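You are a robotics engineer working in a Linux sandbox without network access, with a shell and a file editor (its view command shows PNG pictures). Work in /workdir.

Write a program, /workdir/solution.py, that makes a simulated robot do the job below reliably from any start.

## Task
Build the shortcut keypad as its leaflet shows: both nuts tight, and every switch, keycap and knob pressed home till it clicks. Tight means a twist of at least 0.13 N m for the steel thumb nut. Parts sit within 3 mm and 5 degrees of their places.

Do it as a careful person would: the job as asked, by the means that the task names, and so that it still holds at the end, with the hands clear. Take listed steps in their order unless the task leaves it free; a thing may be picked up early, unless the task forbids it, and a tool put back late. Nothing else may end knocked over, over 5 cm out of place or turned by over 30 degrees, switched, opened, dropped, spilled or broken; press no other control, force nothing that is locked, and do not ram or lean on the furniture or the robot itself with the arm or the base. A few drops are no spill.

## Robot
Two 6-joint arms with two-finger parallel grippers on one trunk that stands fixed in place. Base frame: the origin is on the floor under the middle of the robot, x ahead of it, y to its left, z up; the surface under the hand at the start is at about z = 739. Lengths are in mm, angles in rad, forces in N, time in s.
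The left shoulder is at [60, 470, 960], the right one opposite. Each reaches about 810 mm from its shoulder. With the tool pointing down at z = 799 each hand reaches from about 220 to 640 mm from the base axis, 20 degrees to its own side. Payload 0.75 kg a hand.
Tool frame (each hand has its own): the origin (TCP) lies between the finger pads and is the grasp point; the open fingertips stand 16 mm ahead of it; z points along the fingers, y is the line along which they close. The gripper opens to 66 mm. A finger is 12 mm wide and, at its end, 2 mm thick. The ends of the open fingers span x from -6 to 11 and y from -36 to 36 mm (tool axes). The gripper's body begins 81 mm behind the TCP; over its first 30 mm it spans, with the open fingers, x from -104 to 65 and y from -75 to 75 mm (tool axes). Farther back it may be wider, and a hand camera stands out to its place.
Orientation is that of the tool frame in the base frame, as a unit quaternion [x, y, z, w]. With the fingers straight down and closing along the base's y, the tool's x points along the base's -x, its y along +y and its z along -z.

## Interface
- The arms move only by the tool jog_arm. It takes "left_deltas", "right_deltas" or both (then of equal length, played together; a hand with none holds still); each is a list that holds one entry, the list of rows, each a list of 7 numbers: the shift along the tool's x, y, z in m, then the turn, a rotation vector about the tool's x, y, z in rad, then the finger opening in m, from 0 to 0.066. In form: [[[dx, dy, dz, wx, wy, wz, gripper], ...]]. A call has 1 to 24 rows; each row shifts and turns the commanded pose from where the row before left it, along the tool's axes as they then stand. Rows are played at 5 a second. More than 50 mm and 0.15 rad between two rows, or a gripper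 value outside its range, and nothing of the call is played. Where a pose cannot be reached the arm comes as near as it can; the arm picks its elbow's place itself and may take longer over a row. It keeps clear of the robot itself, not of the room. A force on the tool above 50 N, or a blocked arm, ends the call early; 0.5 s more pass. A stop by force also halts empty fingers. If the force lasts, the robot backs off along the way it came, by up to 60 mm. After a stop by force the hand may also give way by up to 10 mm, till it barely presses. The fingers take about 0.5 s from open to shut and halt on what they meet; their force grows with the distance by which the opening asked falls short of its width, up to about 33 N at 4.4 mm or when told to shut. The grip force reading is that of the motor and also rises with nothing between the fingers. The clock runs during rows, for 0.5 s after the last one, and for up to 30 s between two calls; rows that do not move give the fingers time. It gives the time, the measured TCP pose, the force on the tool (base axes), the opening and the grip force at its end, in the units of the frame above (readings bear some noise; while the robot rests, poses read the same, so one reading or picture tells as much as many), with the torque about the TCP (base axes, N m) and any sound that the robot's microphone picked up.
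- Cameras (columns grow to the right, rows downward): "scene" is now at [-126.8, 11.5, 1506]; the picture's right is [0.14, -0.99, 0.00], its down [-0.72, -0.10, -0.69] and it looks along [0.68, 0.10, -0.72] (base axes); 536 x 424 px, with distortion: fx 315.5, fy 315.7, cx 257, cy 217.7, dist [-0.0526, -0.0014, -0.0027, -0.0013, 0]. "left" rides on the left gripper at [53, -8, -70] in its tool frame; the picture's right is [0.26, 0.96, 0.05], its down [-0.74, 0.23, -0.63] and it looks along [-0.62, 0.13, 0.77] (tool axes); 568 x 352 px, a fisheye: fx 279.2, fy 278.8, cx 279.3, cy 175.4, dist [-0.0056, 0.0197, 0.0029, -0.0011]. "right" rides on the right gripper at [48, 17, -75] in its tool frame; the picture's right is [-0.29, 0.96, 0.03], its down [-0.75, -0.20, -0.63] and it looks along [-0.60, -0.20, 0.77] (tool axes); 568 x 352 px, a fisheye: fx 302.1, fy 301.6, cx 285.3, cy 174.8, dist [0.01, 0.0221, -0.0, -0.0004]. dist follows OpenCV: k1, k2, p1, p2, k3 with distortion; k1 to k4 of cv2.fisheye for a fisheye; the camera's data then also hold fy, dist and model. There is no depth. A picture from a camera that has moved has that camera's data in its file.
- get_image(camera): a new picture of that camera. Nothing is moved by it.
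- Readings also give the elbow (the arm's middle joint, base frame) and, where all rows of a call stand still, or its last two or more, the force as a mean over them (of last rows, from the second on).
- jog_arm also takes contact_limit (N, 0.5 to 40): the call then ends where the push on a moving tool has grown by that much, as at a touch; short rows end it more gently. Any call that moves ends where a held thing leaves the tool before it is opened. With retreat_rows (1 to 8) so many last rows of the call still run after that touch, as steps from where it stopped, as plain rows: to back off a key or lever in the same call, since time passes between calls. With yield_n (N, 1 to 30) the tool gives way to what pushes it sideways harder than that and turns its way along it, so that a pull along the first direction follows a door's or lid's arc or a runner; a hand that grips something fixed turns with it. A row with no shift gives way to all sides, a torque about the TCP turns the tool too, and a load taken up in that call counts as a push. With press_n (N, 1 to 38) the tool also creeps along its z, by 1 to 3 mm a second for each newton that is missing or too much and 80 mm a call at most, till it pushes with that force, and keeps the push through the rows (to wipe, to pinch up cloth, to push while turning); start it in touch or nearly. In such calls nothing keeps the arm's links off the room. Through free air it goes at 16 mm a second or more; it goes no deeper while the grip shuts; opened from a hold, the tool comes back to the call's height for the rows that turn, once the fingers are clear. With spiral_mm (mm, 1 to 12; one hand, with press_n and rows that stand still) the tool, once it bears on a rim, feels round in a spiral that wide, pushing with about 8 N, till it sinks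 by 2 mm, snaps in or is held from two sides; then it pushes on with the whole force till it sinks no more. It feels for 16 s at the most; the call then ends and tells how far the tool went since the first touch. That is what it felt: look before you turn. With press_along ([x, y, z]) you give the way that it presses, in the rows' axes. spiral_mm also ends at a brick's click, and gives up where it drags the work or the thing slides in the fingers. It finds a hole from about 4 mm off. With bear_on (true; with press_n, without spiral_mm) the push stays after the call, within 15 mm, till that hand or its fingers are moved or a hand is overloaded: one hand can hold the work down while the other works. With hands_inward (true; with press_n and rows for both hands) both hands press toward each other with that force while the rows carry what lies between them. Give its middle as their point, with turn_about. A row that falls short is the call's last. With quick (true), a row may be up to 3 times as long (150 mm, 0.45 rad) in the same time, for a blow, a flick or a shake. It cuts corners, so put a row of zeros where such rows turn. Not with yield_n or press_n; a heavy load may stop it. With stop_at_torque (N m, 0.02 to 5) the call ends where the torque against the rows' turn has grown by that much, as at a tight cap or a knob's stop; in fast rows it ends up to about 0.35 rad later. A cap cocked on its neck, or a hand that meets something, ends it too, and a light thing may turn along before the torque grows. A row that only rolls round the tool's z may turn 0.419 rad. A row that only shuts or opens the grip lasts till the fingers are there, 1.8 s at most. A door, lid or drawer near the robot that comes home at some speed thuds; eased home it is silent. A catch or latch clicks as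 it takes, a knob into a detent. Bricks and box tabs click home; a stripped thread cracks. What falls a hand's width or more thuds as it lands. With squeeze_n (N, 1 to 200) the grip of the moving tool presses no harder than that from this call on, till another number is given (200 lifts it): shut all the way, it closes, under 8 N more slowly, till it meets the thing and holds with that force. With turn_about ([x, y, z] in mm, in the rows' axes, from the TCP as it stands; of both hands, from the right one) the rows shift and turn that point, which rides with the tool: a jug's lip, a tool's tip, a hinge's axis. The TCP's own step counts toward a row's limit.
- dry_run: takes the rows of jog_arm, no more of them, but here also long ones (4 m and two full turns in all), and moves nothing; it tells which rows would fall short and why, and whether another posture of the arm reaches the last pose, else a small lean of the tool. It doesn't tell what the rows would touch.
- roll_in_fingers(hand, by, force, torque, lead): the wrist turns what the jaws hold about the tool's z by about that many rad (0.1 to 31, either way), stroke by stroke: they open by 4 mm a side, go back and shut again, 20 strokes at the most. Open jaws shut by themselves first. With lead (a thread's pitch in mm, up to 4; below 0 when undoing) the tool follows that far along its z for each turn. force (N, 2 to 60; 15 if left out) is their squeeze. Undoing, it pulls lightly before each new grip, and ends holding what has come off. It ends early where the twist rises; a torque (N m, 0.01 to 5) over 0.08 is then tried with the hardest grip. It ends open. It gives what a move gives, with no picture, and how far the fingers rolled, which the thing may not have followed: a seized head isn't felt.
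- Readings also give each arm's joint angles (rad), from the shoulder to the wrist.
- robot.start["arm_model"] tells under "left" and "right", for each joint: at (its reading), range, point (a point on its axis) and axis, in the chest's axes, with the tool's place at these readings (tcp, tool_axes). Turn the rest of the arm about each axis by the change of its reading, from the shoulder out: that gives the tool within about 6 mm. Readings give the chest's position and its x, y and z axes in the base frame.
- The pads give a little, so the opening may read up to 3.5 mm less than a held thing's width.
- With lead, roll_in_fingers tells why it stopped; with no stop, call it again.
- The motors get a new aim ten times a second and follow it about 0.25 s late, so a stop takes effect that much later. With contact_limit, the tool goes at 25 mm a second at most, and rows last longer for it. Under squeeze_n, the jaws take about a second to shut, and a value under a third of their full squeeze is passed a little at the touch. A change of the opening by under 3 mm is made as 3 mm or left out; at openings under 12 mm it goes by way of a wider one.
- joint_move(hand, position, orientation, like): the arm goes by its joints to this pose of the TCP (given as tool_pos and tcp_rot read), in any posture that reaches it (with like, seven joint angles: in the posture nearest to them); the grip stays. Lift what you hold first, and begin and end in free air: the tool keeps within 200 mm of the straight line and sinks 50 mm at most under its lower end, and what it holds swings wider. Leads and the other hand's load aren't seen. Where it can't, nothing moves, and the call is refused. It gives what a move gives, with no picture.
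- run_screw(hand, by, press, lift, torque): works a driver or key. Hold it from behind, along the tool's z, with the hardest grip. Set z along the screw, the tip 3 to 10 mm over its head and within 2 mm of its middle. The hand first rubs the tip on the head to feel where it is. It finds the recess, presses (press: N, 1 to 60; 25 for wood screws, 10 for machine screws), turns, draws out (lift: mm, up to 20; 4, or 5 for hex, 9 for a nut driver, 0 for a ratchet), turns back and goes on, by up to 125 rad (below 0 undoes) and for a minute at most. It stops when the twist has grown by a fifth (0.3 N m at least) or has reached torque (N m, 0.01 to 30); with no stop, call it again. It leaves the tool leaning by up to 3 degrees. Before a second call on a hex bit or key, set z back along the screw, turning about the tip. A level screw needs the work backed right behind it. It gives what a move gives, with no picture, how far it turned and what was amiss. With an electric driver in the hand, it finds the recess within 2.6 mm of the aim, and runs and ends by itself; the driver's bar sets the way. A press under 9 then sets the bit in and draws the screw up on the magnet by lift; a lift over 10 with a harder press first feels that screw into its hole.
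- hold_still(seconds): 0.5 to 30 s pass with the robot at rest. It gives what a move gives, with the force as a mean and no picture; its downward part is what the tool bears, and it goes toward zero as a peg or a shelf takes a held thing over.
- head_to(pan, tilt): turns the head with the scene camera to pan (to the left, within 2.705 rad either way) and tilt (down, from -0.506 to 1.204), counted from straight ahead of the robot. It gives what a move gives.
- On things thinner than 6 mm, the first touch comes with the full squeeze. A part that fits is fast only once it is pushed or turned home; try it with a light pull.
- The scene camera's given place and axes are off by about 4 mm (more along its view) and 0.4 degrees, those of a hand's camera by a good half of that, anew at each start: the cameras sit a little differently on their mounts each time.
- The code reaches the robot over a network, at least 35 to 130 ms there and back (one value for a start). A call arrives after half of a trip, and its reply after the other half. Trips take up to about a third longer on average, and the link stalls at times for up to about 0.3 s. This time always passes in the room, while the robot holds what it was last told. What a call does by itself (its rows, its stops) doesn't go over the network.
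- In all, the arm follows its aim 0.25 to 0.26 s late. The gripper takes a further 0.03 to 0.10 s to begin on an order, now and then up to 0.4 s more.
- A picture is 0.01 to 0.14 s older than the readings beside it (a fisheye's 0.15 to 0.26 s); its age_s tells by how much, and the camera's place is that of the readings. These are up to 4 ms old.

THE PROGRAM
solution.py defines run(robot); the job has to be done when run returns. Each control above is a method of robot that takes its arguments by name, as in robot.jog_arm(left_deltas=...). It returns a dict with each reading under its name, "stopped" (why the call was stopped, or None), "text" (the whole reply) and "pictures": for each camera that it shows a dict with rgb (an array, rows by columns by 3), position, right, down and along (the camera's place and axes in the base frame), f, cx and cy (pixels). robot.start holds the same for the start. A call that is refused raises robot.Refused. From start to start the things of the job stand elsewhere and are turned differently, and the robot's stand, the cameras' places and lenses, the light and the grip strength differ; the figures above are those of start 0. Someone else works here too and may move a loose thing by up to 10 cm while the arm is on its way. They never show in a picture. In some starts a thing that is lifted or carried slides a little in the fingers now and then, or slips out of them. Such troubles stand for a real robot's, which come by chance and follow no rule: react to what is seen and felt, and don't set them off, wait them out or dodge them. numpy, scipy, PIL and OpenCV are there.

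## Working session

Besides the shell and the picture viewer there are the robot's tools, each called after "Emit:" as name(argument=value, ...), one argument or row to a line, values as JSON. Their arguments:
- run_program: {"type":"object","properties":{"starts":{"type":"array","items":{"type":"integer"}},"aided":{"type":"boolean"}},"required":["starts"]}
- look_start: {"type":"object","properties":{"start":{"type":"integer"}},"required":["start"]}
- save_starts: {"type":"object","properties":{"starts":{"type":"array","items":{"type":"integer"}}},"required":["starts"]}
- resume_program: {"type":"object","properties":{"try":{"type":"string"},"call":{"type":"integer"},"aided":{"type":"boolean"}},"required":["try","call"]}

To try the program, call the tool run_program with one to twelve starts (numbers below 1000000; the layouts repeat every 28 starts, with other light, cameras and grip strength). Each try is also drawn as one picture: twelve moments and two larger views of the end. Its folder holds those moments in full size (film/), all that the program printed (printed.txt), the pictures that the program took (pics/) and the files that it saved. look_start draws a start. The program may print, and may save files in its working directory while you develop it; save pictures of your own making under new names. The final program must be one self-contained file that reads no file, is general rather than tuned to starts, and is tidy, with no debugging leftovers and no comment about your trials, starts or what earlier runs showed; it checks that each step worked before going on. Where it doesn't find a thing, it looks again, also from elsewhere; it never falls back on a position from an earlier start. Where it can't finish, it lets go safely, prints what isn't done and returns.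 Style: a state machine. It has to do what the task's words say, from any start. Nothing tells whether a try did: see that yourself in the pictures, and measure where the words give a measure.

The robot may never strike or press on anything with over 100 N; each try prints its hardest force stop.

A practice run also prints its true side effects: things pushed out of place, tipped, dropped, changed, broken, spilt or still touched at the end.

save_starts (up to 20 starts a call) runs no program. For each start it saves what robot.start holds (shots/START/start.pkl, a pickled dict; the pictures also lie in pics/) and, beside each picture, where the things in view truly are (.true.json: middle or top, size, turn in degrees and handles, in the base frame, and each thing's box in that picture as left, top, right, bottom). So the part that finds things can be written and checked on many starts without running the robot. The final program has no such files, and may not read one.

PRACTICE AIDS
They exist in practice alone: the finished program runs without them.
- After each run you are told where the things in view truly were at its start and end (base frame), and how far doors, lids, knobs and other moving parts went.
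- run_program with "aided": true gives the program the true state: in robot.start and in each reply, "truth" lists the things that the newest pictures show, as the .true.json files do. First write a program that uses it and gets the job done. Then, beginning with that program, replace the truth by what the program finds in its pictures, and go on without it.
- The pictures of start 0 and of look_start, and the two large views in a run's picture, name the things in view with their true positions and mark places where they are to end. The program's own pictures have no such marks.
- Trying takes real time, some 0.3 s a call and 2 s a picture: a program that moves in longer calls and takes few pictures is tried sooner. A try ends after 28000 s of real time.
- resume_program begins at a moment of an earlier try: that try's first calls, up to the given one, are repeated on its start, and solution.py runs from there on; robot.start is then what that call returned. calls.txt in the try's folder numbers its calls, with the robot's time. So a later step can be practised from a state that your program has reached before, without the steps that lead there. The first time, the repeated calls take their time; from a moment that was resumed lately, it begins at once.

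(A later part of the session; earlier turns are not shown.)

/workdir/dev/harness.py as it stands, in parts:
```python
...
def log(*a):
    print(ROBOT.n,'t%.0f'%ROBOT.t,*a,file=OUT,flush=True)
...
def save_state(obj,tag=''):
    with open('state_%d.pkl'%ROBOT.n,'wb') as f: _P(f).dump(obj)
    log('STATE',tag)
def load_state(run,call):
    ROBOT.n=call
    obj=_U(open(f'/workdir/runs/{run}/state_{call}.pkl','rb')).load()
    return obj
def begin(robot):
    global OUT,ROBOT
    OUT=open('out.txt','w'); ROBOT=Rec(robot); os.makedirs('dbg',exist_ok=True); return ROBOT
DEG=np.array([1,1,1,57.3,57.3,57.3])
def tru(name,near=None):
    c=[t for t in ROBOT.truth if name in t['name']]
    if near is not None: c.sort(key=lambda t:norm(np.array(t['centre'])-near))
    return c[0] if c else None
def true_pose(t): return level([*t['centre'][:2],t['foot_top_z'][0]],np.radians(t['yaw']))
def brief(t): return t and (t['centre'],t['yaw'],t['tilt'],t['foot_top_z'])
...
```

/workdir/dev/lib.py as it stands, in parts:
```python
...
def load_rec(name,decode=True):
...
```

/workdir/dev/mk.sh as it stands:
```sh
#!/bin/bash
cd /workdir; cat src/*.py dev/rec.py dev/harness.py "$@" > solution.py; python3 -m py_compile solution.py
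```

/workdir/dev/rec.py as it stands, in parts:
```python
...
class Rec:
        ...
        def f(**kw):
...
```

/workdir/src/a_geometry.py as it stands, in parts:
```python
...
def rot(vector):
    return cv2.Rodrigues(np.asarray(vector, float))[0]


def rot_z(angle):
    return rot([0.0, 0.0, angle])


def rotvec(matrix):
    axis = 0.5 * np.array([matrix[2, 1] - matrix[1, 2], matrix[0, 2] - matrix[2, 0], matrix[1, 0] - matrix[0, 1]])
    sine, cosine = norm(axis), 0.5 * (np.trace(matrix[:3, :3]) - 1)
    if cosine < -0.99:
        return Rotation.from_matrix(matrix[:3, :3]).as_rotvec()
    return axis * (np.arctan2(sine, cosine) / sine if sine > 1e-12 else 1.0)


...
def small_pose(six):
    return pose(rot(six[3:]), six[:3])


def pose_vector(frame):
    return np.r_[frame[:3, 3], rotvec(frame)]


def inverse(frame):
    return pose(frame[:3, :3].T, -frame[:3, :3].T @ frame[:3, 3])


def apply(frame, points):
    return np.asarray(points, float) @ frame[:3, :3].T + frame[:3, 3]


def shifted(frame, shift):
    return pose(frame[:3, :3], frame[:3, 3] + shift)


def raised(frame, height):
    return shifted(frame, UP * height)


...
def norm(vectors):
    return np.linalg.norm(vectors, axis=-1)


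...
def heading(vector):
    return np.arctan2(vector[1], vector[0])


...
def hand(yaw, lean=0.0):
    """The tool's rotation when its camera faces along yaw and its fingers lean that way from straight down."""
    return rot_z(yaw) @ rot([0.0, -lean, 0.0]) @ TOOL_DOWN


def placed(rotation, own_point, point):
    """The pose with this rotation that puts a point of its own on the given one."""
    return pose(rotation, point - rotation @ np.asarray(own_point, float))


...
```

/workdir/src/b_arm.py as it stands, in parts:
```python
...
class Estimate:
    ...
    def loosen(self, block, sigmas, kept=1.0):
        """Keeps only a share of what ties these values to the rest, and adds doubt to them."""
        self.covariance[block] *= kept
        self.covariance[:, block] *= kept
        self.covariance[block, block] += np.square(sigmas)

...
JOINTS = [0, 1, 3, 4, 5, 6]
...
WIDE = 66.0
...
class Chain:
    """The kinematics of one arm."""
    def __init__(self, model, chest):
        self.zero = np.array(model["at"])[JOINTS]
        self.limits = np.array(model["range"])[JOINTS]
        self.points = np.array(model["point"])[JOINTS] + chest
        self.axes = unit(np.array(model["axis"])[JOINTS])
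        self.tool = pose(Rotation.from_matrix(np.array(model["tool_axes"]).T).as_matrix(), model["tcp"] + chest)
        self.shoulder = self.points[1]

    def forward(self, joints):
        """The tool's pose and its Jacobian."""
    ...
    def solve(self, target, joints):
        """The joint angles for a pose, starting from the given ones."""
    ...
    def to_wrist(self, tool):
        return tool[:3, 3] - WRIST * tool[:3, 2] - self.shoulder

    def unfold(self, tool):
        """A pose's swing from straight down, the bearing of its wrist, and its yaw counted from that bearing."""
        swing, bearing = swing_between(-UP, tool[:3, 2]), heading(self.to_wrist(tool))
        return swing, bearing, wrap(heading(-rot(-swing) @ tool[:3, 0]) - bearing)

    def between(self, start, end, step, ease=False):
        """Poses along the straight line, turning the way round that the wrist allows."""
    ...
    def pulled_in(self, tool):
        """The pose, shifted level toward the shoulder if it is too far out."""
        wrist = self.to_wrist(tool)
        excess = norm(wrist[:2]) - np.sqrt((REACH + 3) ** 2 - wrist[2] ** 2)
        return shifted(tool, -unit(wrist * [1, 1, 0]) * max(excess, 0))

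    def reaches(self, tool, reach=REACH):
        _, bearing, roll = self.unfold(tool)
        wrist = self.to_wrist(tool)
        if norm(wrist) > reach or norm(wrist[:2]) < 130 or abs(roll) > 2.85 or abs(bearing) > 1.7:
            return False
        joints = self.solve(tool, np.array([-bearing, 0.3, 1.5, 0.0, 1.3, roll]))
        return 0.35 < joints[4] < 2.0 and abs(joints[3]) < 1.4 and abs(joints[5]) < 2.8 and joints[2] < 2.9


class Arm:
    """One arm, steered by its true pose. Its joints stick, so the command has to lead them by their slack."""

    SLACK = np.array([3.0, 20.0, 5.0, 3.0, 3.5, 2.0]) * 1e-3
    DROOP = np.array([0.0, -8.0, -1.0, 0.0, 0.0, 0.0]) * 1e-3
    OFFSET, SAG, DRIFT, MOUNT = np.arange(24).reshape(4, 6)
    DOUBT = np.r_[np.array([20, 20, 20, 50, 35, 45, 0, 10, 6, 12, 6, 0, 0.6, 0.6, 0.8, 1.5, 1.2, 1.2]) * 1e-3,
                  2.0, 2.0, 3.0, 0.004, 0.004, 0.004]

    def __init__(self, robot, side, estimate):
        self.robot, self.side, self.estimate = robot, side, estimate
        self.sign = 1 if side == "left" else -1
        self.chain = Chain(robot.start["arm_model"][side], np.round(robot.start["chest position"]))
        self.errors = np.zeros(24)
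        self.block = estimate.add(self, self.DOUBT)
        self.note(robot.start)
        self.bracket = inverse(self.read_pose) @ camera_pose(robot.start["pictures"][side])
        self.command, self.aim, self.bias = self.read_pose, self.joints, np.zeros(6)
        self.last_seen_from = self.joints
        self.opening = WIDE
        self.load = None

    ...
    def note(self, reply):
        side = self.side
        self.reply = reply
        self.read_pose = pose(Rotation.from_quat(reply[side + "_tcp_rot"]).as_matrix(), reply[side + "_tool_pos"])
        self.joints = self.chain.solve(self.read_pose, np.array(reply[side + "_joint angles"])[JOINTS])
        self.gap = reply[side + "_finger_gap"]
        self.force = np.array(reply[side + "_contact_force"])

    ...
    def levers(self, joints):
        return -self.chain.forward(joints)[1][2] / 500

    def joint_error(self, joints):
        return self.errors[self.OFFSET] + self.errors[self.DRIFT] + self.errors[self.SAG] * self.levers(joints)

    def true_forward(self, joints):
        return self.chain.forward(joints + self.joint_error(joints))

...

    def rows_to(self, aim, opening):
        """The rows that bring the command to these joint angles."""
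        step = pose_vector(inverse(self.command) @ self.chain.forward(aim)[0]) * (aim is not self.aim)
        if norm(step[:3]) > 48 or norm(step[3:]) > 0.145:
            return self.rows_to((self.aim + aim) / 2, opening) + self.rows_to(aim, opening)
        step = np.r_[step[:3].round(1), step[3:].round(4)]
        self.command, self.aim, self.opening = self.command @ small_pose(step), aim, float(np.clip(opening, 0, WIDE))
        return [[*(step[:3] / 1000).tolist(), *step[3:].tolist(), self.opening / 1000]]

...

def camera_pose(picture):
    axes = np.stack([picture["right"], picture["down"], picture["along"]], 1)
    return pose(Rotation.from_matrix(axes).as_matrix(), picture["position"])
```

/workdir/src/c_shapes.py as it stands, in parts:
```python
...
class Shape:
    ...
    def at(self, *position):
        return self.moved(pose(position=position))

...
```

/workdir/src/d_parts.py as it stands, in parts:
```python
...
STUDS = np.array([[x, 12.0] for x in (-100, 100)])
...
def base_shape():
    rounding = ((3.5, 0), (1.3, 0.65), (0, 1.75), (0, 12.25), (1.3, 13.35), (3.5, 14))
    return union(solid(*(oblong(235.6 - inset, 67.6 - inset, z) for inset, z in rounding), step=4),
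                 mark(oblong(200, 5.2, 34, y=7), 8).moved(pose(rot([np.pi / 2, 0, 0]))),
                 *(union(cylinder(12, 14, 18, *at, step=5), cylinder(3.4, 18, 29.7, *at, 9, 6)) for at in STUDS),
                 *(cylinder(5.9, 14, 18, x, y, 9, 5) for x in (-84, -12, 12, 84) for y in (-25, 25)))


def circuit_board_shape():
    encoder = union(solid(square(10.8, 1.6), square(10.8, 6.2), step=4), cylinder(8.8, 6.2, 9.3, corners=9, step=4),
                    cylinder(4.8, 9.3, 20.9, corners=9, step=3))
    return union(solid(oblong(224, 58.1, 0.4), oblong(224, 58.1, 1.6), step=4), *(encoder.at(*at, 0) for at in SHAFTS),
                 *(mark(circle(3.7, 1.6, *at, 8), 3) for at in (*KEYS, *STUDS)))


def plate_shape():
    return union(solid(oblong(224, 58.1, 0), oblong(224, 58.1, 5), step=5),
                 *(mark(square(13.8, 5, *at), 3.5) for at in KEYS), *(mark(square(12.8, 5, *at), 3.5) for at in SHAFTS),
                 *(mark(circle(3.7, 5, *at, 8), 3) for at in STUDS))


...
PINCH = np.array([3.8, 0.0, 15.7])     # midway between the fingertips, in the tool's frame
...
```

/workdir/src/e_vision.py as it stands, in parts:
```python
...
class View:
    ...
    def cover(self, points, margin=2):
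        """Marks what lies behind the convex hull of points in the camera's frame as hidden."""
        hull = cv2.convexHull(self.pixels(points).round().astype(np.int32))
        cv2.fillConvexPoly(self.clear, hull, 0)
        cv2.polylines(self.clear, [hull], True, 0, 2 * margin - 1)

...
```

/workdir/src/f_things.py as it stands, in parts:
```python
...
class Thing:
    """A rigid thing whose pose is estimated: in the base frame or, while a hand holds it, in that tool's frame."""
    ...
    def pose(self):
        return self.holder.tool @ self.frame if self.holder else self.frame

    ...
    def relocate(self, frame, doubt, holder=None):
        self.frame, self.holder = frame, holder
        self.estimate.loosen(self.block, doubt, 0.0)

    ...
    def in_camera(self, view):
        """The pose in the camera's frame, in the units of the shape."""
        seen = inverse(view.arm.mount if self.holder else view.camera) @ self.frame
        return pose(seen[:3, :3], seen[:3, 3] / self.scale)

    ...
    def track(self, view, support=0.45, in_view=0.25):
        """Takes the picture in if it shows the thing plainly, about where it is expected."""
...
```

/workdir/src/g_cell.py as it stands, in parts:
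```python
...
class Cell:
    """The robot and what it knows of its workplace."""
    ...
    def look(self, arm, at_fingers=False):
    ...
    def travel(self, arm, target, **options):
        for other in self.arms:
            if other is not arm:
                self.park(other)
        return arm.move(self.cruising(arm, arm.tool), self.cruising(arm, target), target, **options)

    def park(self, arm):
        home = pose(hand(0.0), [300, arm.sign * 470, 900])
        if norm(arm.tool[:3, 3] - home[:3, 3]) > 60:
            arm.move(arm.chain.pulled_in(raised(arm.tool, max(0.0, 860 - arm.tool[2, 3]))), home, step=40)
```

```bash
cd /workdir && cat > tmp/t.py <<'E'
exec(open('/workdir/dev/off.py').read())
rec=load_rec('021_start23',False)
st=load_rec('016_start23',False)[0][2]
ch=Chain(st['arm_model']['left'],np.round(st['chest position']))
J=[r for n,kw,r in rec if n=='jog_arm']
for lo,be in ((2,0),(52,-0.8)):
  R=rot_z(be); ref=None
  for r in J[lo+22:lo+42]:
    q=np.array(r['left_joint angles'])[JOINTS]; M=pose(Rotation.from_quat(r['left_tcp_rot']).as_matrix(),r['left_tool_pos']); T=ch.forward(q)[0]
    v=np.r_[q[[1,2,4]]*1e3,(R.T@M[:3,3])[[0,2]],-(R.T@M[:3,2])[0]*1e3,(R.T@r['left_elbow'])[[0,2]]]
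    if ref is None: ref=v
    print(' '.join('%4.1f'%x for x in v-ref),'|',' '.join('%4.1f'%x for x in R.T@(np.array(r['chest position'])-[0,0,960])),'| %3.0f %3.0f'%((R.T@r['left_contact_force'])[0],(R.T@r['left_torque'])[1]*100))
  print()
E
python3 tmp/t.py
```

```text
 0.0  0.0  0.0  0.0  0.0  0.0  0.0  0.0 | -0.2 -0.1 -0.1 |   2  20
 0.0  1.0 -1.0 -0.1  0.0  0.0  0.0  0.0 | -0.2 -0.1 -0.1 | -11 -14
 0.0  1.0  0.0  0.0 -0.1  0.0  0.2  0.1 | -0.2 -0.1 -0.1 |  -6   1
 0.0  0.0  0.0  0.4  0.6 -2.0 -1.1  0.1 | -0.2 -0.1 -0.1 | -14 -22
 0.0 -2.0  0.0  0.7  0.9 -2.0  0.0  0.2 | -0.2 -0.1 -0.1 |   2  15
 0.0 -2.0  0.0  0.7  0.9 -2.0 -0.2  0.3 | -0.2 -0.1 -0.1 |  -6  -3
 0.0 -2.0  0.0  0.5  0.9 -2.0 -0.1  0.2 | -0.2 -0.1 -0.1 |  -2  -6
 0.0  0.0  0.0  0.3  0.9 -2.0 -0.1  0.3 | -0.2 -0.1 -0.1 |  -8  -7
 0.0 -2.0  0.0  0.6  0.7 -2.0  0.0  0.3 | -0.2 -0.1 -0.1 |   0   4
 0.0  0.0  0.0  0.3  0.7 -2.0  0.0  0.0 | -0.2 -0.1 -0.1 |  -8  -5
 0.0  0.0  0.0  0.3  0.7 -1.0  0.0  0.0 | -0.2 -0.1 -0.1 |  -8  -1
 2.0 -2.0 -6.0  1.6  0.3 -5.7  0.0  0.0 | -0.2 -0.1 -0.1 |  13  17
 0.0  1.0 -1.0  0.2  0.1 -0.8  0.0  0.0 | -0.2 -0.1 -0.1 |  -9 -17
 2.0  1.0 -8.0  1.3 -0.4 -6.0  0.0  0.0 | -0.2 -0.1 -0.1 |  10   9
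 0.0  1.0 -6.0  0.8 -0.5 -4.9  0.0  0.0 | -0.2 -0.1 -0.1 |   2   4
 0.0  0.0 -3.0  0.9  0.5 -3.8  0.0  0.0 | -0.2 -0.1 -0.1 |   2  19
 0.0 -2.0 -5.0  1.3  0.5 -6.8  0.1  0.3 | -0.2 -0.1 -0.1 |   5  16
 0.0  0.0 -3.0  1.0  0.5 -3.6  0.1  0.3 | -0.2 -0.1 -0.1 |  -2 -14
 0.0  0.0 -3.0  0.9  0.5 -3.6  0.1  0.3 | -0.2 -0.1 -0.1 |  -5   4
 0.0  0.0 -1.0  0.6  0.5 -1.6  0.1  0.3 | -0.2 -0.1 -0.1 | -11 -22

 0.0  0.0  0.0  0.0  0.0  0.0  0.0  0.0 | -0.1 -0.2 -0.1 |  14  14
 0.0  0.0  0.0 -0.1 -0.1  0.0  0.0  0.0 | -0.1 -0.2 -0.1 |   7   4
 0.0  0.0  0.0 -0.1 -0.2  0.0 -0.5 -0.1 | -0.1 -0.2 -0.1 |  13   8
 0.0  0.0  0.0 -0.3 -0.1 -0.8 -0.1  0.0 | -0.1 -0.2 -0.1 |   5 -12
 0.0  2.0  0.0 -0.1 -0.2  0.0 -0.7  0.1 | -0.1 -0.2 -0.1 |   1 -13
 0.0  0.0  0.0 -0.1  0.0  0.0  0.0  0.0 | -0.1 -0.2 -0.1 |   3  -4
 0.0  2.0  0.0 -0.4 -0.1 -1.8 -0.0  0.0 | -0.1 -0.2 -0.1 |   6  -1
 0.0  0.0  0.0 -0.3 -0.2  0.1  0.1  0.0 | -0.1 -0.2 -0.1 |   9   8
 0.0  2.0  0.0 -0.2 -0.5 -0.9 -0.5 -0.1 | -0.1 -0.2 -0.1 |  13  12
 0.0  0.0  0.0 -0.1 -0.2  0.1  0.3 -0.1 | -0.1 -0.2 -0.1 |  14  11
 0.0  2.0  7.0 -1.5 -0.1  6.0  0.3 -0.1 | -0.1 -0.2 -0.1 |   2  10
-2.0 -2.0 12.0 -2.0  0.9  9.1  0.3 -0.1 | -0.1 -0.2 -0.1 | -11 -21
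-2.0 -2.0 12.0 -1.9  0.9  9.9  0.3 -0.1 | -0.1 -0.2 -0.1 |  -8   8
 0.0 -4.0  9.0 -0.9  1.0  5.4  0.3 -0.1 | -0.1 -0.2 -0.1 |   3  19
 0.0 -4.0  4.0 -0.1  0.9 -0.2  0.3 -0.1 | -0.1 -0.2 -0.1 |  11  15
 0.0 -4.0  5.0 -0.2  1.0  2.0  0.3 -0.1 | -0.1 -0.2 -0.1 |  11  13
 0.0 -2.0  5.0 -0.5  0.9  0.7  0.3 -0.1 | -0.1 -0.2 -0.1 |  -8 -21
 0.0 -2.0  5.0 -0.5  1.0  2.9  0.3 -0.1 | -0.1 -0.2 -0.1 |   1   3
 0.0 -2.0  0.0  0.9  0.8 -3.4  0.3 -0.1 | -0.1 -0.2 -0.1 |  13  19
 0.0 -2.0  0.0  0.8  0.8 -3.4  0.3 -0.1 | -0.1 -0.2 -0.1 |   5 -13
```

```bash
cd /workdir && cat > tmp/t.py <<'E'
exec(open('/workdir/dev/off.py').read())
def data(rec,side):
    st=rec[0][2]; ch=Chain(st['arm_model'][side],np.round(st['chest position']))
    rp=lambda r:pose(Rotation.from_quat(r[side+'_tcp_rot']).as_matrix(),r[side+'_tool_pos'])
    C=rp(st); q=ch.solve(C,np.array(st[side+'_joint angles'])[JOINTS]); aim=q.copy(); out=[]; p0=C[:3,3].copy()
    for n,kw,r in rec[1:]:
        if n!='jog_arm' or side+'_deltas' not in kw: continue
        aims=[]
        for row in kw[side+'_deltas'][0]:
            C=C@small_pose(np.r_[np.array(row[:3])*1e3,row[3:6]]); aim=ch.solve(C,aim); aims.append(aim)
        q1=ch.solve(rp(r),np.array(r[side+'_joint angles'])[JOINTS]); out.append((q,np.array(aims),q1)); q=q1
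    return ch,p0,out
a=load_rec('016_start23',False); b=load_rec('020_start23',False)
i26=[i for i,e in enumerate(a) if isinstance(e[2],dict) and e[2].get('n')==26][0]
ch,p0,D=data(a,'left'); D=D[:-6]; D+=data(a[:i26+1]+b[1:],'left')[2][9:-5]; D+=data(a[:i26+1]+load_rec('021_start23',False)[1:],'left')[2][9:11]
for q0,aims,q1 in D:
    mv=q1-q0
    print(' '.join('%5.0f'%x for x in mv*1e3),'|',' '.join('%4.0f'%x for x in (aims[-1]-q1)*1e3),'|',' '.join('%5.2f'%x for x in q1),len(aims))
E
python3 tmp/t.py
```

```text
 -645  -439   779    15  -363  -653 |    0  -17   10  -11   -4    9 | -0.00 -0.23  2.38  0.01  0.99 -0.01 12
  889   370  -220   -34  -126    28 |    2   12  -11    5    8  -10 |  0.89  0.14  2.16 -0.02  0.86  0.02 11
  395   163  -123  -320   107  1596 |    7   10  -10    7    7   -3 |  1.28  0.30  2.04 -0.34  0.97  1.61 11
 -306  -313   318   355  -551   773 |   -6  -14    6   25   -3  -18 |  0.97 -0.01  2.36  0.02  0.42  2.39 23
  -34   461  -647   102   824 -1116 |   -4    6   -3   11   -3   -6 |  0.94  0.45  1.71  0.12  1.24  1.27 12
 -483  -132   304   401  -288 -3132 |   -4   10    9    2   -1   -4 |  0.46  0.32  2.01  0.52  0.95 -1.86 21
  638  -134    91  -867  -146    83 |    2   12  -10    9    2   -7 |  1.10  0.18  2.10 -0.35  0.81 -1.78 14
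 -294   412  -653   448    20  1053 |   -2    8   -7    1   -0    3 |  0.80  0.59  1.45  0.10  0.83 -0.73 15
   86   -72   169   -45  -204  1505 |    3  -28    6    4   -2    6 |  0.89  0.52  1.62  0.05  0.62  0.78 13
 -124  -199   555    43   -57    14 |   -2   17    3    5    2   -4 |  0.76  0.32  2.18  0.10  0.56  0.79 13
    1    78    -1     0   -62    -9 |    1   12    7    6   -1   -3 |  0.76  0.40  2.17  0.10  0.50  0.78 6
   -0    18     0     3   -18    -4 |    2   15   10    5  -10   -1 |  0.76  0.42  2.17  0.10  0.48  0.78 4
    3     1    -1    -9    -8    10 |   -1   14   11   14   -2  -11 |  0.77  0.42  2.17  0.09  0.48  0.79 1
   -3  -124    -3    -2   127    -3 |    2  -21   -6    2    2    4 |  0.76  0.30  2.17  0.09  0.60  0.78 7
   78   498  -917   -17   444    10 |    1    9   -4    7   -5   -7 |  0.84  0.79  1.25  0.07  1.05  0.79 13
  -66   162  -303    10   130   -67 |   -3    1    3    6  -10   -7 |  0.78  0.96  0.95  0.08  1.18  0.73 7
    0     4    16    -6   -38    -8 |   -1    5   13    2   -9   -2 |  0.78  0.96  0.97  0.08  1.14  0.72 4
   -0     1     9     1    -1     5 |   -0    6    6    6    3    1 |  0.78  0.96  0.98  0.08  1.14  0.72 3
   -0     1    -4    -1    12     0 |    1    5   -4    7   -4    1 |  0.78  0.96  0.97  0.08  1.15  0.73 2
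    2     0    -3     3    -6     1 |    1    1   -2    6   -9   -1 |  0.78  0.96  0.97  0.08  1.14  0.73 3
   -0     1    -2    -6    -2    -0 |   -4   -4    5    4   -6   -4 |  0.78  0.96  0.97  0.08  1.14  0.73 2
   -1     1    -3     4     6    -1 |   -4  -31   15    8   -4   -5 |  0.78  0.96  0.96  0.08  1.15  0.73 2
  -99  -283   513    47    39 -2867 |    1  -21   11   -2    2    5 |  0.79  0.24  2.13  0.10  0.66 -2.09 24
  -11    76    54    -3   -99  -246 |    0   10   12    2   -3   -1 |  0.78  0.32  2.19  0.10  0.56 -2.34 7
    6    62    15   -13   -76    -1 |    3   15    7    8   -1   -5 |  0.78  0.38  2.20  0.09  0.49 -2.34 6
   -3    21     0    10   -18    -6 |   -2   14   -7   15    3   -4 |  0.78  0.40  2.20  0.09  0.47 -2.34 4
   -1     3     0     0    -0     0 |   -1   16  -10   18    1   -6 |  0.78  0.40  2.20  0.10  0.47 -2.34 2
    4     4    -6    12    -1    -2 |   -1   15   -8    9    0   -6 |  0.78  0.41  2.20  0.11  0.47 -2.34 3
   -5     1    -3   -15     1     6 |   -1  -10   -0   11   -1  -10 |  0.78  0.41  2.19  0.09  0.47 -2.34 2
    4   -10     0    10     4    -5 |    2  -19    8   12   -6  -11 |  0.78  0.40  2.20  0.10  0.47 -2.34 2
   -1    13     2    -6    -8    -7 |   -2   14    9    9   -2   -5 |  0.78  0.41  2.20  0.10  0.46 -2.35 3
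   -4   -12     3    11     4     4 |    1  -18    8    6    3    0 |  0.78  0.40  2.20  0.11  0.47 -2.35 3
   -0    -0     1     6     3    -3 |    1  -17    7    0    1    4 |  0.78  0.40  2.20  0.11  0.47 -2.35 1
   -2  -121    -1    -8   123     4 |    3  -18   -6    5    3    2 |  0.78  0.28  2.20  0.10  0.59 -2.35 7
   59   517  -944   -32   423   -18 |    3   11   -4    5    1   -1 |  0.83  0.79  1.26  0.07  1.02 -2.36 13
  -45    95  -203     8   101   -42 |   -4    7   -6    8   -3   -5 |  0.79  0.89  1.05  0.08  1.12 -2.41 6
   -1     8     7    -8   -29     1 |   -5    6    9    8   -7  -12 |  0.79  0.90  1.06  0.07  1.09 -2.40 4
   -4     8    12    12    -9   -13 |   -2    4    4    7   -8   -5 |  0.78  0.90  1.07  0.08  1.08 -2.42 3
 -901   347  -706    40   685  -751 |   -2    2   -4  -13   -1   -0 | -0.01  0.87  0.91  0.09  1.31  0.03 19
   -0     1    -3     4     3    -1 |    1  -18    3  -11   -7    3 | -0.01  0.87  0.91  0.10  1.31  0.03 1
```

```bash
cd /workdir && cat > dev/biasfit.py <<'E'
exec(open('/workdir/dev/off.py').read())
def data(rec,side):
    st=rec[0][2]; ch=Chain(st['arm_model'][side],np.round(st['chest position']))
    rp=lambda r:pose(Rotation.from_quat(r[side+'_tcp_rot']).as_matrix(),r[side+'_tool_pos'])
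    C=rp(st); q=ch.solve(C,np.array(st[side+'_joint angles'])[JOINTS]); aim=q.copy(); out=[]; qs=q.copy()
    for n,kw,r in rec[1:]:
        if n!='jog_arm' or side+'_deltas' not in kw: continue
        if r['stopped'] or 'short' in r['text'] or 'reach' in r['text']: break
        aims=[]
        for row in kw[side+'_deltas'][0]:
            C=C@small_pose(np.r_[np.array(row[:3])*1e3,row[3:6]]); aim=ch.solve(C,aim); aims.append(aim)
        q1=ch.solve(rp(r),np.array(r[side+'_joint angles'])[JOINTS]); out.append((q,np.array(aims),q1)); q=q1
    return ch,qs,out
def fit(ch,qs,D,show=False):
    T0,J0=ch.forward(qs); A=[];y=[];W=[]; S=np.array([2.5,16,7,2,3,2.5])*1e-3
    for q0,aims,q1 in D:
        T,J=ch.forward(q1); G=J0.copy(); G[:3]+=np.cross(J0[3:].T,T[:3,3]-T0[:3,3]).T; G=np.linalg.solve(J,G)
        p=aims[0].copy()
        for a in aims: p=np.clip(p,a-S,a+S)
        sg=(aims[-1]-p)/S
        A.append(np.hstack([-G,np.eye(6),np.diag(sg),np.diag(-J[2]/500)[:,1:3]])); y.append((aims[-1]-q1)*1e3); W.append(abs(sg)>0.99)
    A=np.vstack(A);y=np.concatenate(y);W=np.concatenate(W); P=np.diag(np.r_[[.1]*6,[.1]*6,[.01]*6,.1,.1]); w=W*1.
    for _ in range(5):
        x=np.linalg.lstsq(np.vstack([A*w[:,None],P]),np.r_[y*w,np.zeros(20)],rcond=None)[0]; r=y-A@x; w=W/np.sqrt(1+(r/4)**2)
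    r=np.where(W,r,np.nan).reshape(-1,6); f=lambda v:' '.join('%4.0f'%t for t in v)
    print(len(D),'d0',f(x[:6]),'| c',f(x[6:12]),'| sl',' '.join('%4.1f'%t for t in x[12:18]),'| lev',f(x[18:]),'| res',' '.join('%3.1f'%t for t in 1.48*np.nanmedian(abs(r),0)),'%.2f'%(-J0[2,1]/500))
if __name__=='__main__':
  for s in (0,3,5,12,20,24):
    rec=load_rec('013_start%d'%s,False)
    for side in ('left','right'): fit(*data(rec,side))
E
python3 dev/biasfit.py
```

```text
17 d0   -0  -19   -7   -0    2    1 | c    0    1   -2   -1    2    3 | sl  2.4 17.9  7.3  2.9  3.5  3.0 | lev  -27  -10 | res 2.8 4.2 2.6 0.9 4.5 4.1 0.86
14 d0    1  -15   -8   -3    3    2 | c   -1   15  -35   -4   -3    1 | sl  2.1 17.7  5.3  2.6  8.1  0.4 | lev  -36   48 | res 3.2 2.3 7.7 1.9 3.7 2.8 1.01
17 d0    0  -12   -7   -2    0    1 | c   -0   -2  -10   -3    0    2 | sl  1.9 13.0  6.4  2.6  4.6  3.0 | lev  -14    5 | res 1.7 2.1 2.5 3.4 2.9 2.1 0.84
14 d0    1  -18   -6   -3    1    5 | c   -1    7   -2   -4   -2    1 | sl  1.7 17.3  8.9  1.8  4.9  2.6 | lev  -32   -6 | res 1.1 2.7 2.7 3.4 3.9 1.7 0.85
17 d0    1  -21   -4   -4    5   -1 | c   -1   -3    2   -6    2    0 | sl  2.8 13.8  7.2  0.7  2.7  2.9 | lev  -28   -4 | res 2.8 3.7 3.3 3.1 5.7 2.7 0.86
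14 d0    1  -13  -14   -4   10    5 | c   -1   -4  -15   -6    6    3 | sl  3.9 19.5  5.8  0.9  2.4  2.5 | lev  -21   14 | res 2.4 3.1 3.5 3.1 5.2 3.7 0.93
17 d0    1  -19   -2   -7   -1    4 | c   -1  -10   -7   -7    1    4 | sl  2.7 14.4  6.8  3.4  5.3  3.4 | lev  -12    4 | res 2.1 2.1 2.2 1.6 3.4 2.3 0.86
14 d0    0  -11  -12    0    4    0 | c   -0   -1  -16    0    5   -2 | sl  1.5 16.4  7.8  2.4  3.4  2.9 | lev  -17    9 | res 2.0 2.7 2.7 3.0 2.1 4.3 0.85
17 d0    1  -19  -13   -7    6    4 | c   -1  -10   -8   -6    6    4 | sl  3.1 15.9  5.6  0.7  3.2  0.6 | lev  -15   -5 | res 1.9 3.1 1.8 2.2 3.1 3.3 0.89
14 d0    1  -14  -12    0    5    2 | c   -1   -8  -20   -0    4    0 | sl  2.8 18.1 10.4  3.2  3.8  5.4 | lev  -15   21 | res 1.2 3.0 0.7 4.0 4.6 2.6 0.81
17 d0   -1  -20   -9    1    6    0 | c    1   -3  -14   -1    3    3 | sl  3.0 18.1  9.5  0.7  6.1  4.4 | lev  -28   20 | res 1.8 3.4 4.2 2.4 4.8 4.9 0.90
14 d0   -0  -21   -3    1    2    1 | c    0  -16    8    0    3    1 | sl  1.2 14.1  4.1  3.1  1.1  2.5 | lev  -12  -19 | res 2.6 4.4 2.2 3.6 2.6 4.0 0.75
```

```bash
cd /workdir && python3 - <<'E'
p='src/b_arm.py'; s=open(p).read()
s=s.replace('''    SLACK = np.array([3.0, 20.0, 5.0, 3.0, 3.5, 2.0]) * 1e-3
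    DROOP = np.array([0.0, -8.0, -1.0, 0.0, 0.0, 0.0]) * 1e-3
''','''    SLACK = np.array([2.4, 15.5, 6.5, 2.2, 3.8, 2.5]) * 1e-3
    DROOP = np.array([0.0, 25.0, 14.0, 0.0, 0.0, 0.0]) * 1e-3
    TRIMMING = [1, 3, 4, 5]        # the joints that make small corrections
''')
s=s.replace('''        self.command, self.aim, self.bias = self.read_pose, self.joints, np.zeros(6)
        self.last_seen_from''','''        self.believe(self.joints - 0.8 * self.droop(self.joints))
        self.last_seen_from''')
i=s.index("    def rows_to"); j=s.index("def camera_pose")
s=s[:i]+'''    def droop(self, joints):
        return self.DROOP * self.levers(joints)

    def believe(self, aim, learning=0.3):
        """The robot doesn't tell its commanded pose; this sets where it is taken to be."""
        self.aim, self.command, self.learning = aim, self.chain.forward(aim)[0], learning

    def rows_to(self, aim, opening):
        """The rows that bring the command to these joint angles."""
        step = pose_vector(inverse(self.command) @ self.chain.forward(aim)[0]) * (aim is not self.aim)
        if norm(step[:3]) > 48 or norm(step[3:]) > 0.145:
            return self.rows_to((self.aim + aim) / 2, opening) + self.rows_to(aim, opening)
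        step = np.r_[step[:3].round(1), step[3:].round(4)]
        self.command, self.aim, self.opening = self.command @ small_pose(step), aim, float(np.clip(opening, 0, WIDE))
        return [[*(step[:3] / 1000).tolist(), *step[3:].tolist(), self.opening / 1000]]

    def play(self, aims, opening=None, **options):
        """Sends the joints' aims; gives the reason of a stop."""
        rows = [row for aim in aims for row in self.rows_to(aim, self.opening if opening is None else opening)]
        for first in range(0, len(rows), 24):
            self.note(self.robot.jog_arm(**{self.side + "_deltas": [rows[first:first + 24]]}, **options))
            if self.reply["stopped"]:
                self.believe(self.joints - 0.5 * self.droop(self.joints), 1.0)
                break
        return self.reply["stopped"]

    def move(self, *targets, step=30.0, opening=None, free=True, **options):
        """Goes through the poses on straight lines. In free air, what the joints end up short by is learnt."""
        joints, start, aims, lead = self.joints, self.tool, [], np.zeros(6)
        for target in targets:
            for tool in self.chain.between(start, target, step, target is targets[-1]):
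                true = self.chain.solve(tool, joints + self.joint_error(joints))
                last, joints = joints, true - self.joint_error(true)
                lead = np.clip(lead + (joints - last) / 0.002, -1, 1)
                aims.append(joints - self.droop(joints) + lead * self.SLACK)
            start = target
        stopped = self.play(aims + aims[-1:], opening, **options)
        if free and not stopped:
            self.believe(self.aim + self.learning * (self.joints - joints))
        return stopped

    def miss(self, target, point):
        """How far a point of the tool is from where the target pose has it, and the turn about z that is missing."""
        tool = self.tool
        return np.r_[apply(target, point) - apply(tool, point), rotvec(target[:3, :3] @ tool[:3, :3].T)[2]]

    def trim(self, point):
        """The joint steps that make up for each part of a miss."""
        tool, motion = self.true_forward(self.joints)
        motion[:3] += np.cross(motion[3:].T, tool[:3, :3] @ point).T
        steps = np.zeros((6, 4))
        steps[self.TRIMMING] = np.linalg.inv(motion[[0, 1, 2, 5]][:, self.TRIMMING])
        return steps

    def settle(self, target, point=None, aside=0.7, height=1.0, tries=6):
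        """Trims the pose with as few joints as will do."""
        point = PINCH if point is None else point
        for _ in range(tries):
            miss = self.miss(target, point)
            if norm(miss[:2]) < aside and abs(miss[2]) < height:
                return True
            miss[2] *= abs(miss[2]) > 0.7 * height
            step = self.trim(point) @ miss
            step[1] *= miss[2] != 0
            aim = self.joints + step - self.droop(self.joints) + np.clip(step / [1, 5e-4, 1, 2e-3, 2e-3, 2e-3], -1, 1) * self.SLACK
            wanted = self.joints + step
            if self.play([aim, aim]):
                return False
            self.believe(self.aim + 0.4 * (self.joints - wanted) * (np.abs(step) > 5e-4))
        return False

    def grip(self, opening, rows=1, **options):
        self.play([self.aim] * rows, opening, **options)
        return self.gap


'''+s[j:]
open(p,'w').write(s)
E
cat > dev/exlib.py <<'E'
def setup(robot):
    c=Cell(robot); T={t['name']:t for t in robot.truth}; c.T0=list(robot.truth)
    def mk(n,sh,tl):
        t=Thing(sh,true_pose(T[n]),c.estimate,[5,5,5,tl,tl,0.03]); t.name=n.split()[-1]; return t
    c.keypad=mk('keypad base',base_shape(),1e-4); c.circuit_board=mk('keypad circuit board',circuit_board_shape(),0.04); c.plate=mk('switch plate',plate_shape(),0.04)
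    big=[c.keypad,c.circuit_board,c.plate]
    for a in c.arms[::-1]:
        b=min(big[1:],key=lambda t:norm(t.pose[:3,3]-a.chain.shoulder))
        for k,(t,roll,out_,side) in enumerate([(b,0,0,0),(b,0.9,0,0.4),(b,2.2,0.3,0),(b,1.2,-0.3,0),(b,-1.2,0,-0.4),(b,-2.3,0.1,0.3),(c.keypad,-0.7,0.2,0),(c.keypad,0.7,0.3,0)]):
            p=t.pose[:3,3]; be=heading(p-a.chain.shoulder)
            P=a.chain.pulled_in(placed(rot_z(be)@rot([side,-out_,0])@hand(roll),[-30,0,120],p))
            if not a.chain.reaches(P,600): log('skip',a.chain.unfold(P),norm(a.chain.to_wrist(P)),a.chain.solve(P,a.joints)); continue
            c.travel(a,P,step=35); log('view',k,a.miss(P,PINCH))
            v=c.look(a,k<2)
            for t in sorted(big,key=lambda t:norm(t.in_camera(v)[:3,3])):
                if norm(t.in_camera(v)[:3,3])<380: t.track(v,0.45,0.25)
    log('scale',c.estimate.scale)
    for t,n in zip(big,('base','board','plate')): log(n,pose_vector(inverse(true_pose([x for x in c.T0 if n in x['name']][0]))@t.pose)*DEG)
    return c
def resume(robot,run,call):
    robot=begin(robot); c=load_state(run,call)
    for a in c.arms: a.note(robot.start)
    return robot,c
def fine(a,P,pt=None,aside=0.7,height=1.0,step=8):
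    a.move(P,step=step); m=a.miss(P,PINCH if pt is None else pt); n=ROBOT.n; ok=a.settle(P,pt,aside,height); log('  fine',m,'->',a.miss(P,PINCH if pt is None else pt),ROBOT.n-n,ok)
def take(a,t,d=[1.5,1.5,1,0.03,0.03,0.03]):
    t.relocate(inverse(a.tool)@t.pose,d,a)
def seek(a,P,pt,over,amp,span,roll=0,n=2,N=11,**o):
    # P: tool pose with pt on the rim
    M=a.trim(pt); q=a.joints+M@a.miss(P,pt); c=q-a.droop(q); c[1]+=a.SLACK[1]-M[1,2]*over; c[2]+=0.001*over
    aims=[c,c]
    for i in range(N):
        d=np.zeros(6); d[4]=amp*(-1)**i; d[3]=span*(2*i/(N-1)-1); d[5]=roll*(2*i/(N-1)-1)
        aims+=[c+d]*n
    a.play(aims[:23]+[c],**o)
E
cat > dev/ex8.py <<'E'
def put_board(c,a,b,z,name,near):
    k=c.keypad; sg=np.sign(STUDS[near][0])
    S=lambda h:k.at(*STUDS[near],h)@pose(rot([0,0.025*sg,0]))@pose(position=-np.r_[STUDS[near],0]*k.scale)@inverse(b.frame)
    pt=lambda:apply(b.frame,np.r_[STUDS[near],0]*k.scale)
    def see():
        v=c.look(a); b.loosen([.5,.5,.5,.015,.015,.01]); b.track(v,0.4,0.15); v.cover(apply(b.in_camera(v),b.shape.points)); k.track(v,0.4,0.08)
    def holes(): return np.array([apply(inverse(k.pose),b.at(*s)[:3,3])-np.r_[s,29.7]*k.scale for s in STUDS[[near,1-near]]]).ravel()
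    c.travel(a,shifted(S(50),k.pose[:3,:3]@[0,-35,0])); see()
    a.move(S(44),step=15); see()
    fine(a,S(34),pt()); see(); log(holes()); save_state(c,name+' over')
    for i in range(6):
        if holes()[2]<-1.8: break
        seek(a,S(29.7),pt(),3+0.5*i,0.014,0.012*(-1)**i)
        k.loosen([.3,.3,0,0,0,.003]); see(); log('r',i,holes(),brief(tru(name)),brief(tru('base')))
    for i in range(5):
        if holes()[5]<-2.5: break
        seek(a,S(29.7+holes()[2]),pt(),3,0.008,0,0.03*(-1)**i)
        k.loosen([.3,.3,0,0,0,.003]); see(); log('s',i,holes(),brief(tru(name)),brief(tru('base')))
    a.move(k.at(0,0,z)@inverse(b.frame),step=2,free=False); log(holes(),a.force)
    a.grip(a.gap+12); b.relocate(k.at(0,0,z),[1,1,1,.02,.02,.01]); a.move(raised(a.tool,60),step=10); v=c.look(a); b.track(v); log(brief(tru(name)),brief(tru('base')))
    save_state(c,name+' on')
def run(robot):
    robot=begin(robot); c=setup(robot); save_state(c,'calibrated')
    a=c.arms[0]; b=c.circuit_board; k=c.keypad
    G=lambda:placed(b.pose[:3,:3]@hand(-np.pi/2),PINCH,b.at(-36,16,2.8)[:3,3])
    c.travel(a,raised(G(),30),opening=30); b.track(c.look(a))
    a.move(raised(G(),8),step=8); b.track(c.look(a))
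    fine(a,raised(G(),.5),None,1.0,0.6)
    a.grip(0); log('gap',a.gap); take(a,b)
    a.move(raised(a.tool,40),step=10); b.track(c.look(a)); log(brief(tru('board')),a.force)
    put_board(c,a,b,18,'board',0)
    a=c.arms[1]; b=c.plate
    for yaw in (0,np.pi):
        G=lambda:placed(b.pose[:3,:3]@hand(yaw),PINCH,b.at(0,0,0.5)[:3,3])
        F=k.at(0,0,20)@inverse(b.pose)@G(); log(yaw,a.chain.unfold(G()),a.chain.unfold(F),norm(a.chain.to_wrist(F)),a.chain.reaches(G()),a.chain.reaches(F))
E
dev/mk.sh dev/exlib.py dev/ex8.py
```

```text
(no output)
```

Emit:
run_program(
  starts=[23],
  aided=true,
)

```text
start 23: the program ran to its end; ended at 99 s after 56 calls; force stops 0; side effects: none; picture: runs/022_start23/film.png
truly, at the start (base frame, mm): keypad base middle [439.0, 34.0, 740.0], turned -96.0 degrees; keypad circuit board middle [286.0, 196.0, 745.0], turned -91.0 degrees; switch plate middle [274.0, -90.0, 738.0], turned 86.0 degrees; steel thumb nut middle [465.0, -176.0, 730.0], turned 103.0 degrees; steel thumb nut middle [337.0, 6.0, 730.0], turned -118.0 degrees; orange key switch middle [344.0, 145.0, 734.0], turned -85.0 degrees; yellow key switch middle [565.0, 349.0, 734.0], turned -6.0 degrees; green key switch middle [507.0, -1.0, 734.0], turned 175.0 degrees; red key switch middle [518.0, 255.0, 734.0], turned -116.0 degrees; blue key switch middle [467.0, 182.0, 734.0], turned -90.0 degrees; white key switch middle [530.0, 328.0, 734.0], turned -31.0 degrees; pink keycap middle [394.0, -108.0, 730.0], turned 105.0 degrees; orange keycap middle [597.0, -216.0, 730.0], turned -142.0 degrees; yellow keycap middle [352.0, -275.0, 730.0], turned 172.0 degrees; green keycap middle [552.0, -283.0, 730.0], turned -28.0 degrees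; red keycap middle [373.0, 38.0, 730.0], turned -64.0 degrees
truly, at the end (base frame, mm): keypad base middle [438.0, 33.0, 740.0], turned -97.0 degrees; keypad circuit board middle [438.0, 32.0, 753.0], turned -96.0 degrees; switch plate middle [274.0, -90.0, 738.0], turned 86.0 degrees; steel thumb nut middle [465.0, -176.0, 730.0], turned 103.0 degrees; pink key switch middle [520.0, 59.0, 734.0], turned 24.0 degrees; orange key switch middle [344.0, 145.0, 734.0], turned -85.0 degrees; green key switch middle [507.0, -1.0, 734.0], turned 175.0 degrees; red key switch middle [518.0, 255.0, 734.0], turned -116.0 degrees; blue key switch middle [467.0, 182.0, 734.0], turned -90.0 degrees; pink keycap middle [394.0, -108.0, 730.0], turned 105.0 degrees; yellow keycap middle [352.0, -275.0, 730.0], turned 172.0 degrees; red keycap middle [373.0, 38.0, 730.0], turned -64.0 degrees; blue keycap middle [232.0, 90.0, 730.0], turned 92.0 degrees; white keycap middle [517.0, 104.0, 730.0], turned 66.0 degrees; black knob middle [364.0, -38.0, 733.0], turned 119.0 degrees; black knob middle [503.0, 172.0, 733.0], turned -58.0 degrees
```

```bash
cd /workdir && cut -c1-190 runs/022_start23/out.txt | awk '!/fit/ || $1>40'
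```

```text
2 t6 view 0 [-0.1  -0.07 -0.2   0.  ]
3 t6 skip (array([ 0.19,  0.35, -0.  ]), np.float64(0.7264669018968746), np.float64(1.2357231321150932)) 447.97216411087027 [ 0.73  0.51  1.67  0.42  1.13 -1.45]
3 t6 skip (array([ 0.26, -0.15,  0.  ]), np.float64(0.9949373138477801), np.float64(2.267252720164187)) 370.8604696019994 [ 0.99  0.24  2.02  0.04  0.58 -2.29]
3 t6 skip (array([-0.26,  0.15,  0.  ]), np.float64(1.0086747177562252), np.float64(1.2535153162557418)) 529.3283001585066 [ 1.01  0.71  1.21 -0.02  1.51 -1.25]
4 t10 view 4 [ 1.06  0.78  1.1  -0.  ]
6 t14 view 5 [ 0.77  0.34 -0.56 -0.  ]
8 t17 view 6 [-0.15  0.24 -2.77  0.  ]
9 t17 skip (array([ 0.24, -0.18,  0.  ]), np.float64(0.8914221074373297), np.float64(0.7372528258124889)) 523.2989655900968 [ 0.89  0.72  1.25  0.01  0.87 -0.75]
11 t24 view 0 [ 1.97 -0.24  2.68  0.01]
13 t28 view 1 [ 0.63 -0.55  1.38 -0.  ]
15 t33 view 2 [-1.25  1.78 -3.54 -0.01]
17 t36 view 3 [ 1.79 -0.85  1.94  0.  ]
19 t41 view 4 [-2.23 -0.38  0.85  0.  ]
21 t45 view 5 [ 0.55 -0.61  0.91 -0.  ]
23 t48 view 6 [ 1.09  1.4  -2.73  0.01]
25 t52 view 7 [-0.59  0.34  0.83  0.  ]
26 t52 scale 0.9620071997709193
26 t52 base [-5.68 -5.49  0.78 -0.   -0.    0.78]
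26 t52 board [-5.15 -8.37 -0.24 -0.24 -0.22  0.74]
26 t52 plate [ 2.34  5.18  0.95 -0.11  0.43  1.03]
26 t52 STATE calibrated
32 t63   fine [-0.4   0.3  -0.05 -0.  ] -> [-0.4   0.3  -0.05 -0.  ] 0 True
33 t64 gap 9.4
35 t66 ([285.0, 197.0, 783.0], -91.0, 0, [773.0, 794.0]) [-2.   1.1 -6.2]
45 t77   fine [-1.37  2.25 -2.85 -0.  ] -> [-0.18  0.28  0.57 -0.  ] 5 True
46 t77    fit board s0.66 v0.64 m0.1 [ 0.02  0.04 -0.02 -0.06  0.04  0.01]
46 t77    fit base s0.57 v0.31 m1.2 [ 0.04 -0.09  0.25  0.04 -0.06 -0.03]
46 t77 [ 0.54 -0.22  3.14  0.47  0.42  8.09]
46 t77 STATE board over
48 t83    fit board s0.65 v0.65 m0.2 [ 0.01 -0.02 -0.02  0.05  0.03  0.09]
48 t83    fit base s0.47 v0.27 m6.3 [ 0.22 -2.17  0.11  0.05  0.03  0.07]
48 t83 r 0 [-0.46 -2.75 -3.26 -0.52 -2.25  1.32] ([436.0, 33.0, 762.0], -96.0, 1, [750.0, 774.0]) ([437.0, 33.0, 740.0], -96.0, 0, [725.0, 754.0])
50 t88    fit board s0.66 v0.65 m0.1 [-0.02 -0.01 -0.04  0.03  0.03  0.03]
50 t88    fit base s0.40 v0.25 m1.7 [ 0.24 -0.66  0.17  0.04 -0.03  0.1 ]
50 t88 s 0 [-0.91 -2.21 -5.67 -0.97 -0.4  -1.23] ([438.0, 34.0, 760.0], -95.0, 1, [748.0, 771.0]) ([438.0, 33.0, 740.0], -95.0, 0, [725.0, 754.0])
52 t94    fit board s0.66 v0.64 m0.3 [ 0.04  0.1  -0.   -0.07  0.02  0.08]
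52 t94    fit base s0.33 v0.23 m3.5 [ 0.48 -0.08 -0.06 -0.01 -0.06 -1.04]
52 t94 s 1 [ 0.35  0.11 -8.43  0.25 -1.54 -2.57] ([438.0, 33.0, 757.0], -97.0, 1, [745.0, 770.0]) ([438.0, 33.0, 740.0], -97.0, 0, [725.0, 754.0])
53 t96 [ 0.39  0.62 -8.49  0.38 -0.77 -7.17] [-11.6  11.9   1.4]
56 t99    fit board s0.63 v0.81 m2.6 [-0.49  0.65  4.06  0.07  0.07 -0.29]
56 t99 ([438.0, 32.0, 753.0], -96.0, 0, [743.0, 763.0]) ([438.0, 33.0, 740.0], -97.0, 0, [725.0, 754.0])
56 t99 STATE board on
56 t99 0 (array([-0.01, -0.  ,  0.  ]), np.float64(1.0794111533006276), np.float64(0.4395956836296575)) (array([-0.,  0.,  0.]), np.float64(0.9368055319572897), np.float64(-2.599296381853663
56 t99 3.141592653589793 (array([-0.01, -0.  ,  0.  ]), np.float64(1.0719717117348309), np.float64(-2.6945575283943395)) (array([-0.,  0.,  0.]), np.float64(0.9429721539505956), np.float64(0
```

```bash
cd /workdir && python3 - <<'E'
p='src/b_arm.py'; s=open(p).read()
s=s.replace("np.array([-bearing, 0.3, 1.5, 0.0, 1.3, roll]))","np.array([-self.sign * bearing, 0.3, 1.5, 0.0, 1.3, self.sign * roll]))")
s=s.replace("        self.shoulder = self.points[1]\n","        self.shoulder = self.points[1]\n        self.sign = np.sign(self.shoulder[1])\n")
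s=s.replace('''        self.sign = 1 if side == "left" else -1\n''','')
open(p,'w').write(s)
p='src/g_cell.py'; s=open(p).read(); s=s.replace("arm.sign","arm.chain.sign"); open(p,'w').write(s)
s=open('dev/ex8.py').read(); i=s.index('def run')
open('dev/exlib.py','a').write(s[:i])
E
cat > dev/ex8.py <<'E'
def run(robot):
    robot,c=resume(robot,'022_start23',56)
    for a in c.arms: a.chain.sign=a.sign
    a=c.arms[1]; b=c.plate; k=c.keypad
    G=lambda:placed(b.pose[:3,:3]@hand(0),PINCH,b.at(0,0,-0.5)[:3,3])
    c.travel(a,raised(G(),60),opening=66); b.track(c.look(a))
    a.move(raised(G(),30),step=12); b.track(c.look(a))
    fine(a,raised(G(),10)); b.track(c.look(a))
    fine(a,G(),None,1.0,0.8)
    a.grip(0); log('gap',a.gap); take(a,b)
    a.move(raised(a.tool,50),step=10); b.track(c.look(a)); log(brief(tru('plate')),a.force)
    save_state(c,'plate held')
    k.loosen([1,1,0,0,0,.02])
    put_board(c,a,b,19.6,'plate',1)
E
dev/mk.sh dev/exlib.py dev/ex8.py
```

```text
(no output)
```

Emit:
resume_program(
  try="022_start23",
  call=56,
  aided=true,
)

```text
start 23: the program ran to its end; ended at 197 s after 50 calls; force stops 0; side effects: the hand isn't clear of kp plate; picture: runs/023_start23/film.png
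truly, at the start (base frame, mm): keypad base middle [439.0, 34.0, 740.0], turned -96.0 degrees; keypad circuit board middle [286.0, 196.0, 745.0], turned -91.0 degrees; switch plate middle [274.0, -90.0, 738.0], turned 86.0 degrees; steel thumb nut middle [465.0, -176.0, 730.0], turned 103.0 degrees; steel thumb nut middle [337.0, 6.0, 730.0], turned -118.0 degrees; orange key switch middle [344.0, 145.0, 734.0], turned -85.0 degrees; yellow key switch middle [565.0, 349.0, 734.0], turned -6.0 degrees; green key switch middle [507.0, -1.0, 734.0], turned 175.0 degrees; red key switch middle [518.0, 255.0, 734.0], turned -116.0 degrees; blue key switch middle [467.0, 182.0, 734.0], turned -90.0 degrees; white key switch middle [530.0, 328.0, 734.0], turned -31.0 degrees; pink keycap middle [394.0, -108.0, 730.0], turned 105.0 degrees; orange keycap middle [597.0, -216.0, 730.0], turned -142.0 degrees; yellow keycap middle [352.0, -275.0, 730.0], turned 172.0 degrees; green keycap middle [552.0, -283.0, 730.0], turned -28.0 degrees; red keycap middle [373.0, 38.0, 730.0], turned -64.0 degrees
truly, at the end (base frame, mm): keypad base middle [431.0, 9.0, 740.0], turned -98.0 degrees; keypad circuit board middle [431.0, 8.0, 753.0], turned -98.0 degrees; switch plate middle [402.0, -4.0, 747.0], turned -98.0 degrees; steel thumb nut middle [465.0, -176.0, 730.0], turned 103.0 degrees; steel thumb nut middle [337.0, 6.0, 730.0], turned -118.0 degrees; pink key switch middle [520.0, 59.0, 734.0], turned 24.0 degrees; orange key switch middle [344.0, 145.0, 734.0], turned -85.0 degrees; green key switch middle [507.0, -1.0, 734.0], turned 175.0 degrees; red key switch middle [518.0, 255.0, 734.0], turned -116.0 degrees; blue key switch middle [467.0, 182.0, 734.0], turned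 -90.0 degrees; pink keycap middle [392.0, -112.0, 730.0], turned 102.0 degrees; yellow keycap middle [352.0, -275.0, 730.0], turned 172.0 degrees; red keycap middle [373.0, 38.0, 730.0], turned -64.0 degrees; blue keycap middle [232.0, 90.0, 730.0], turned 92.0 degrees; white keycap middle [517.0, 104.0, 730.0], turned 66.0 degrees; black knob middle [364.0, -38.0, 733.0], turned 119.0 degrees
```

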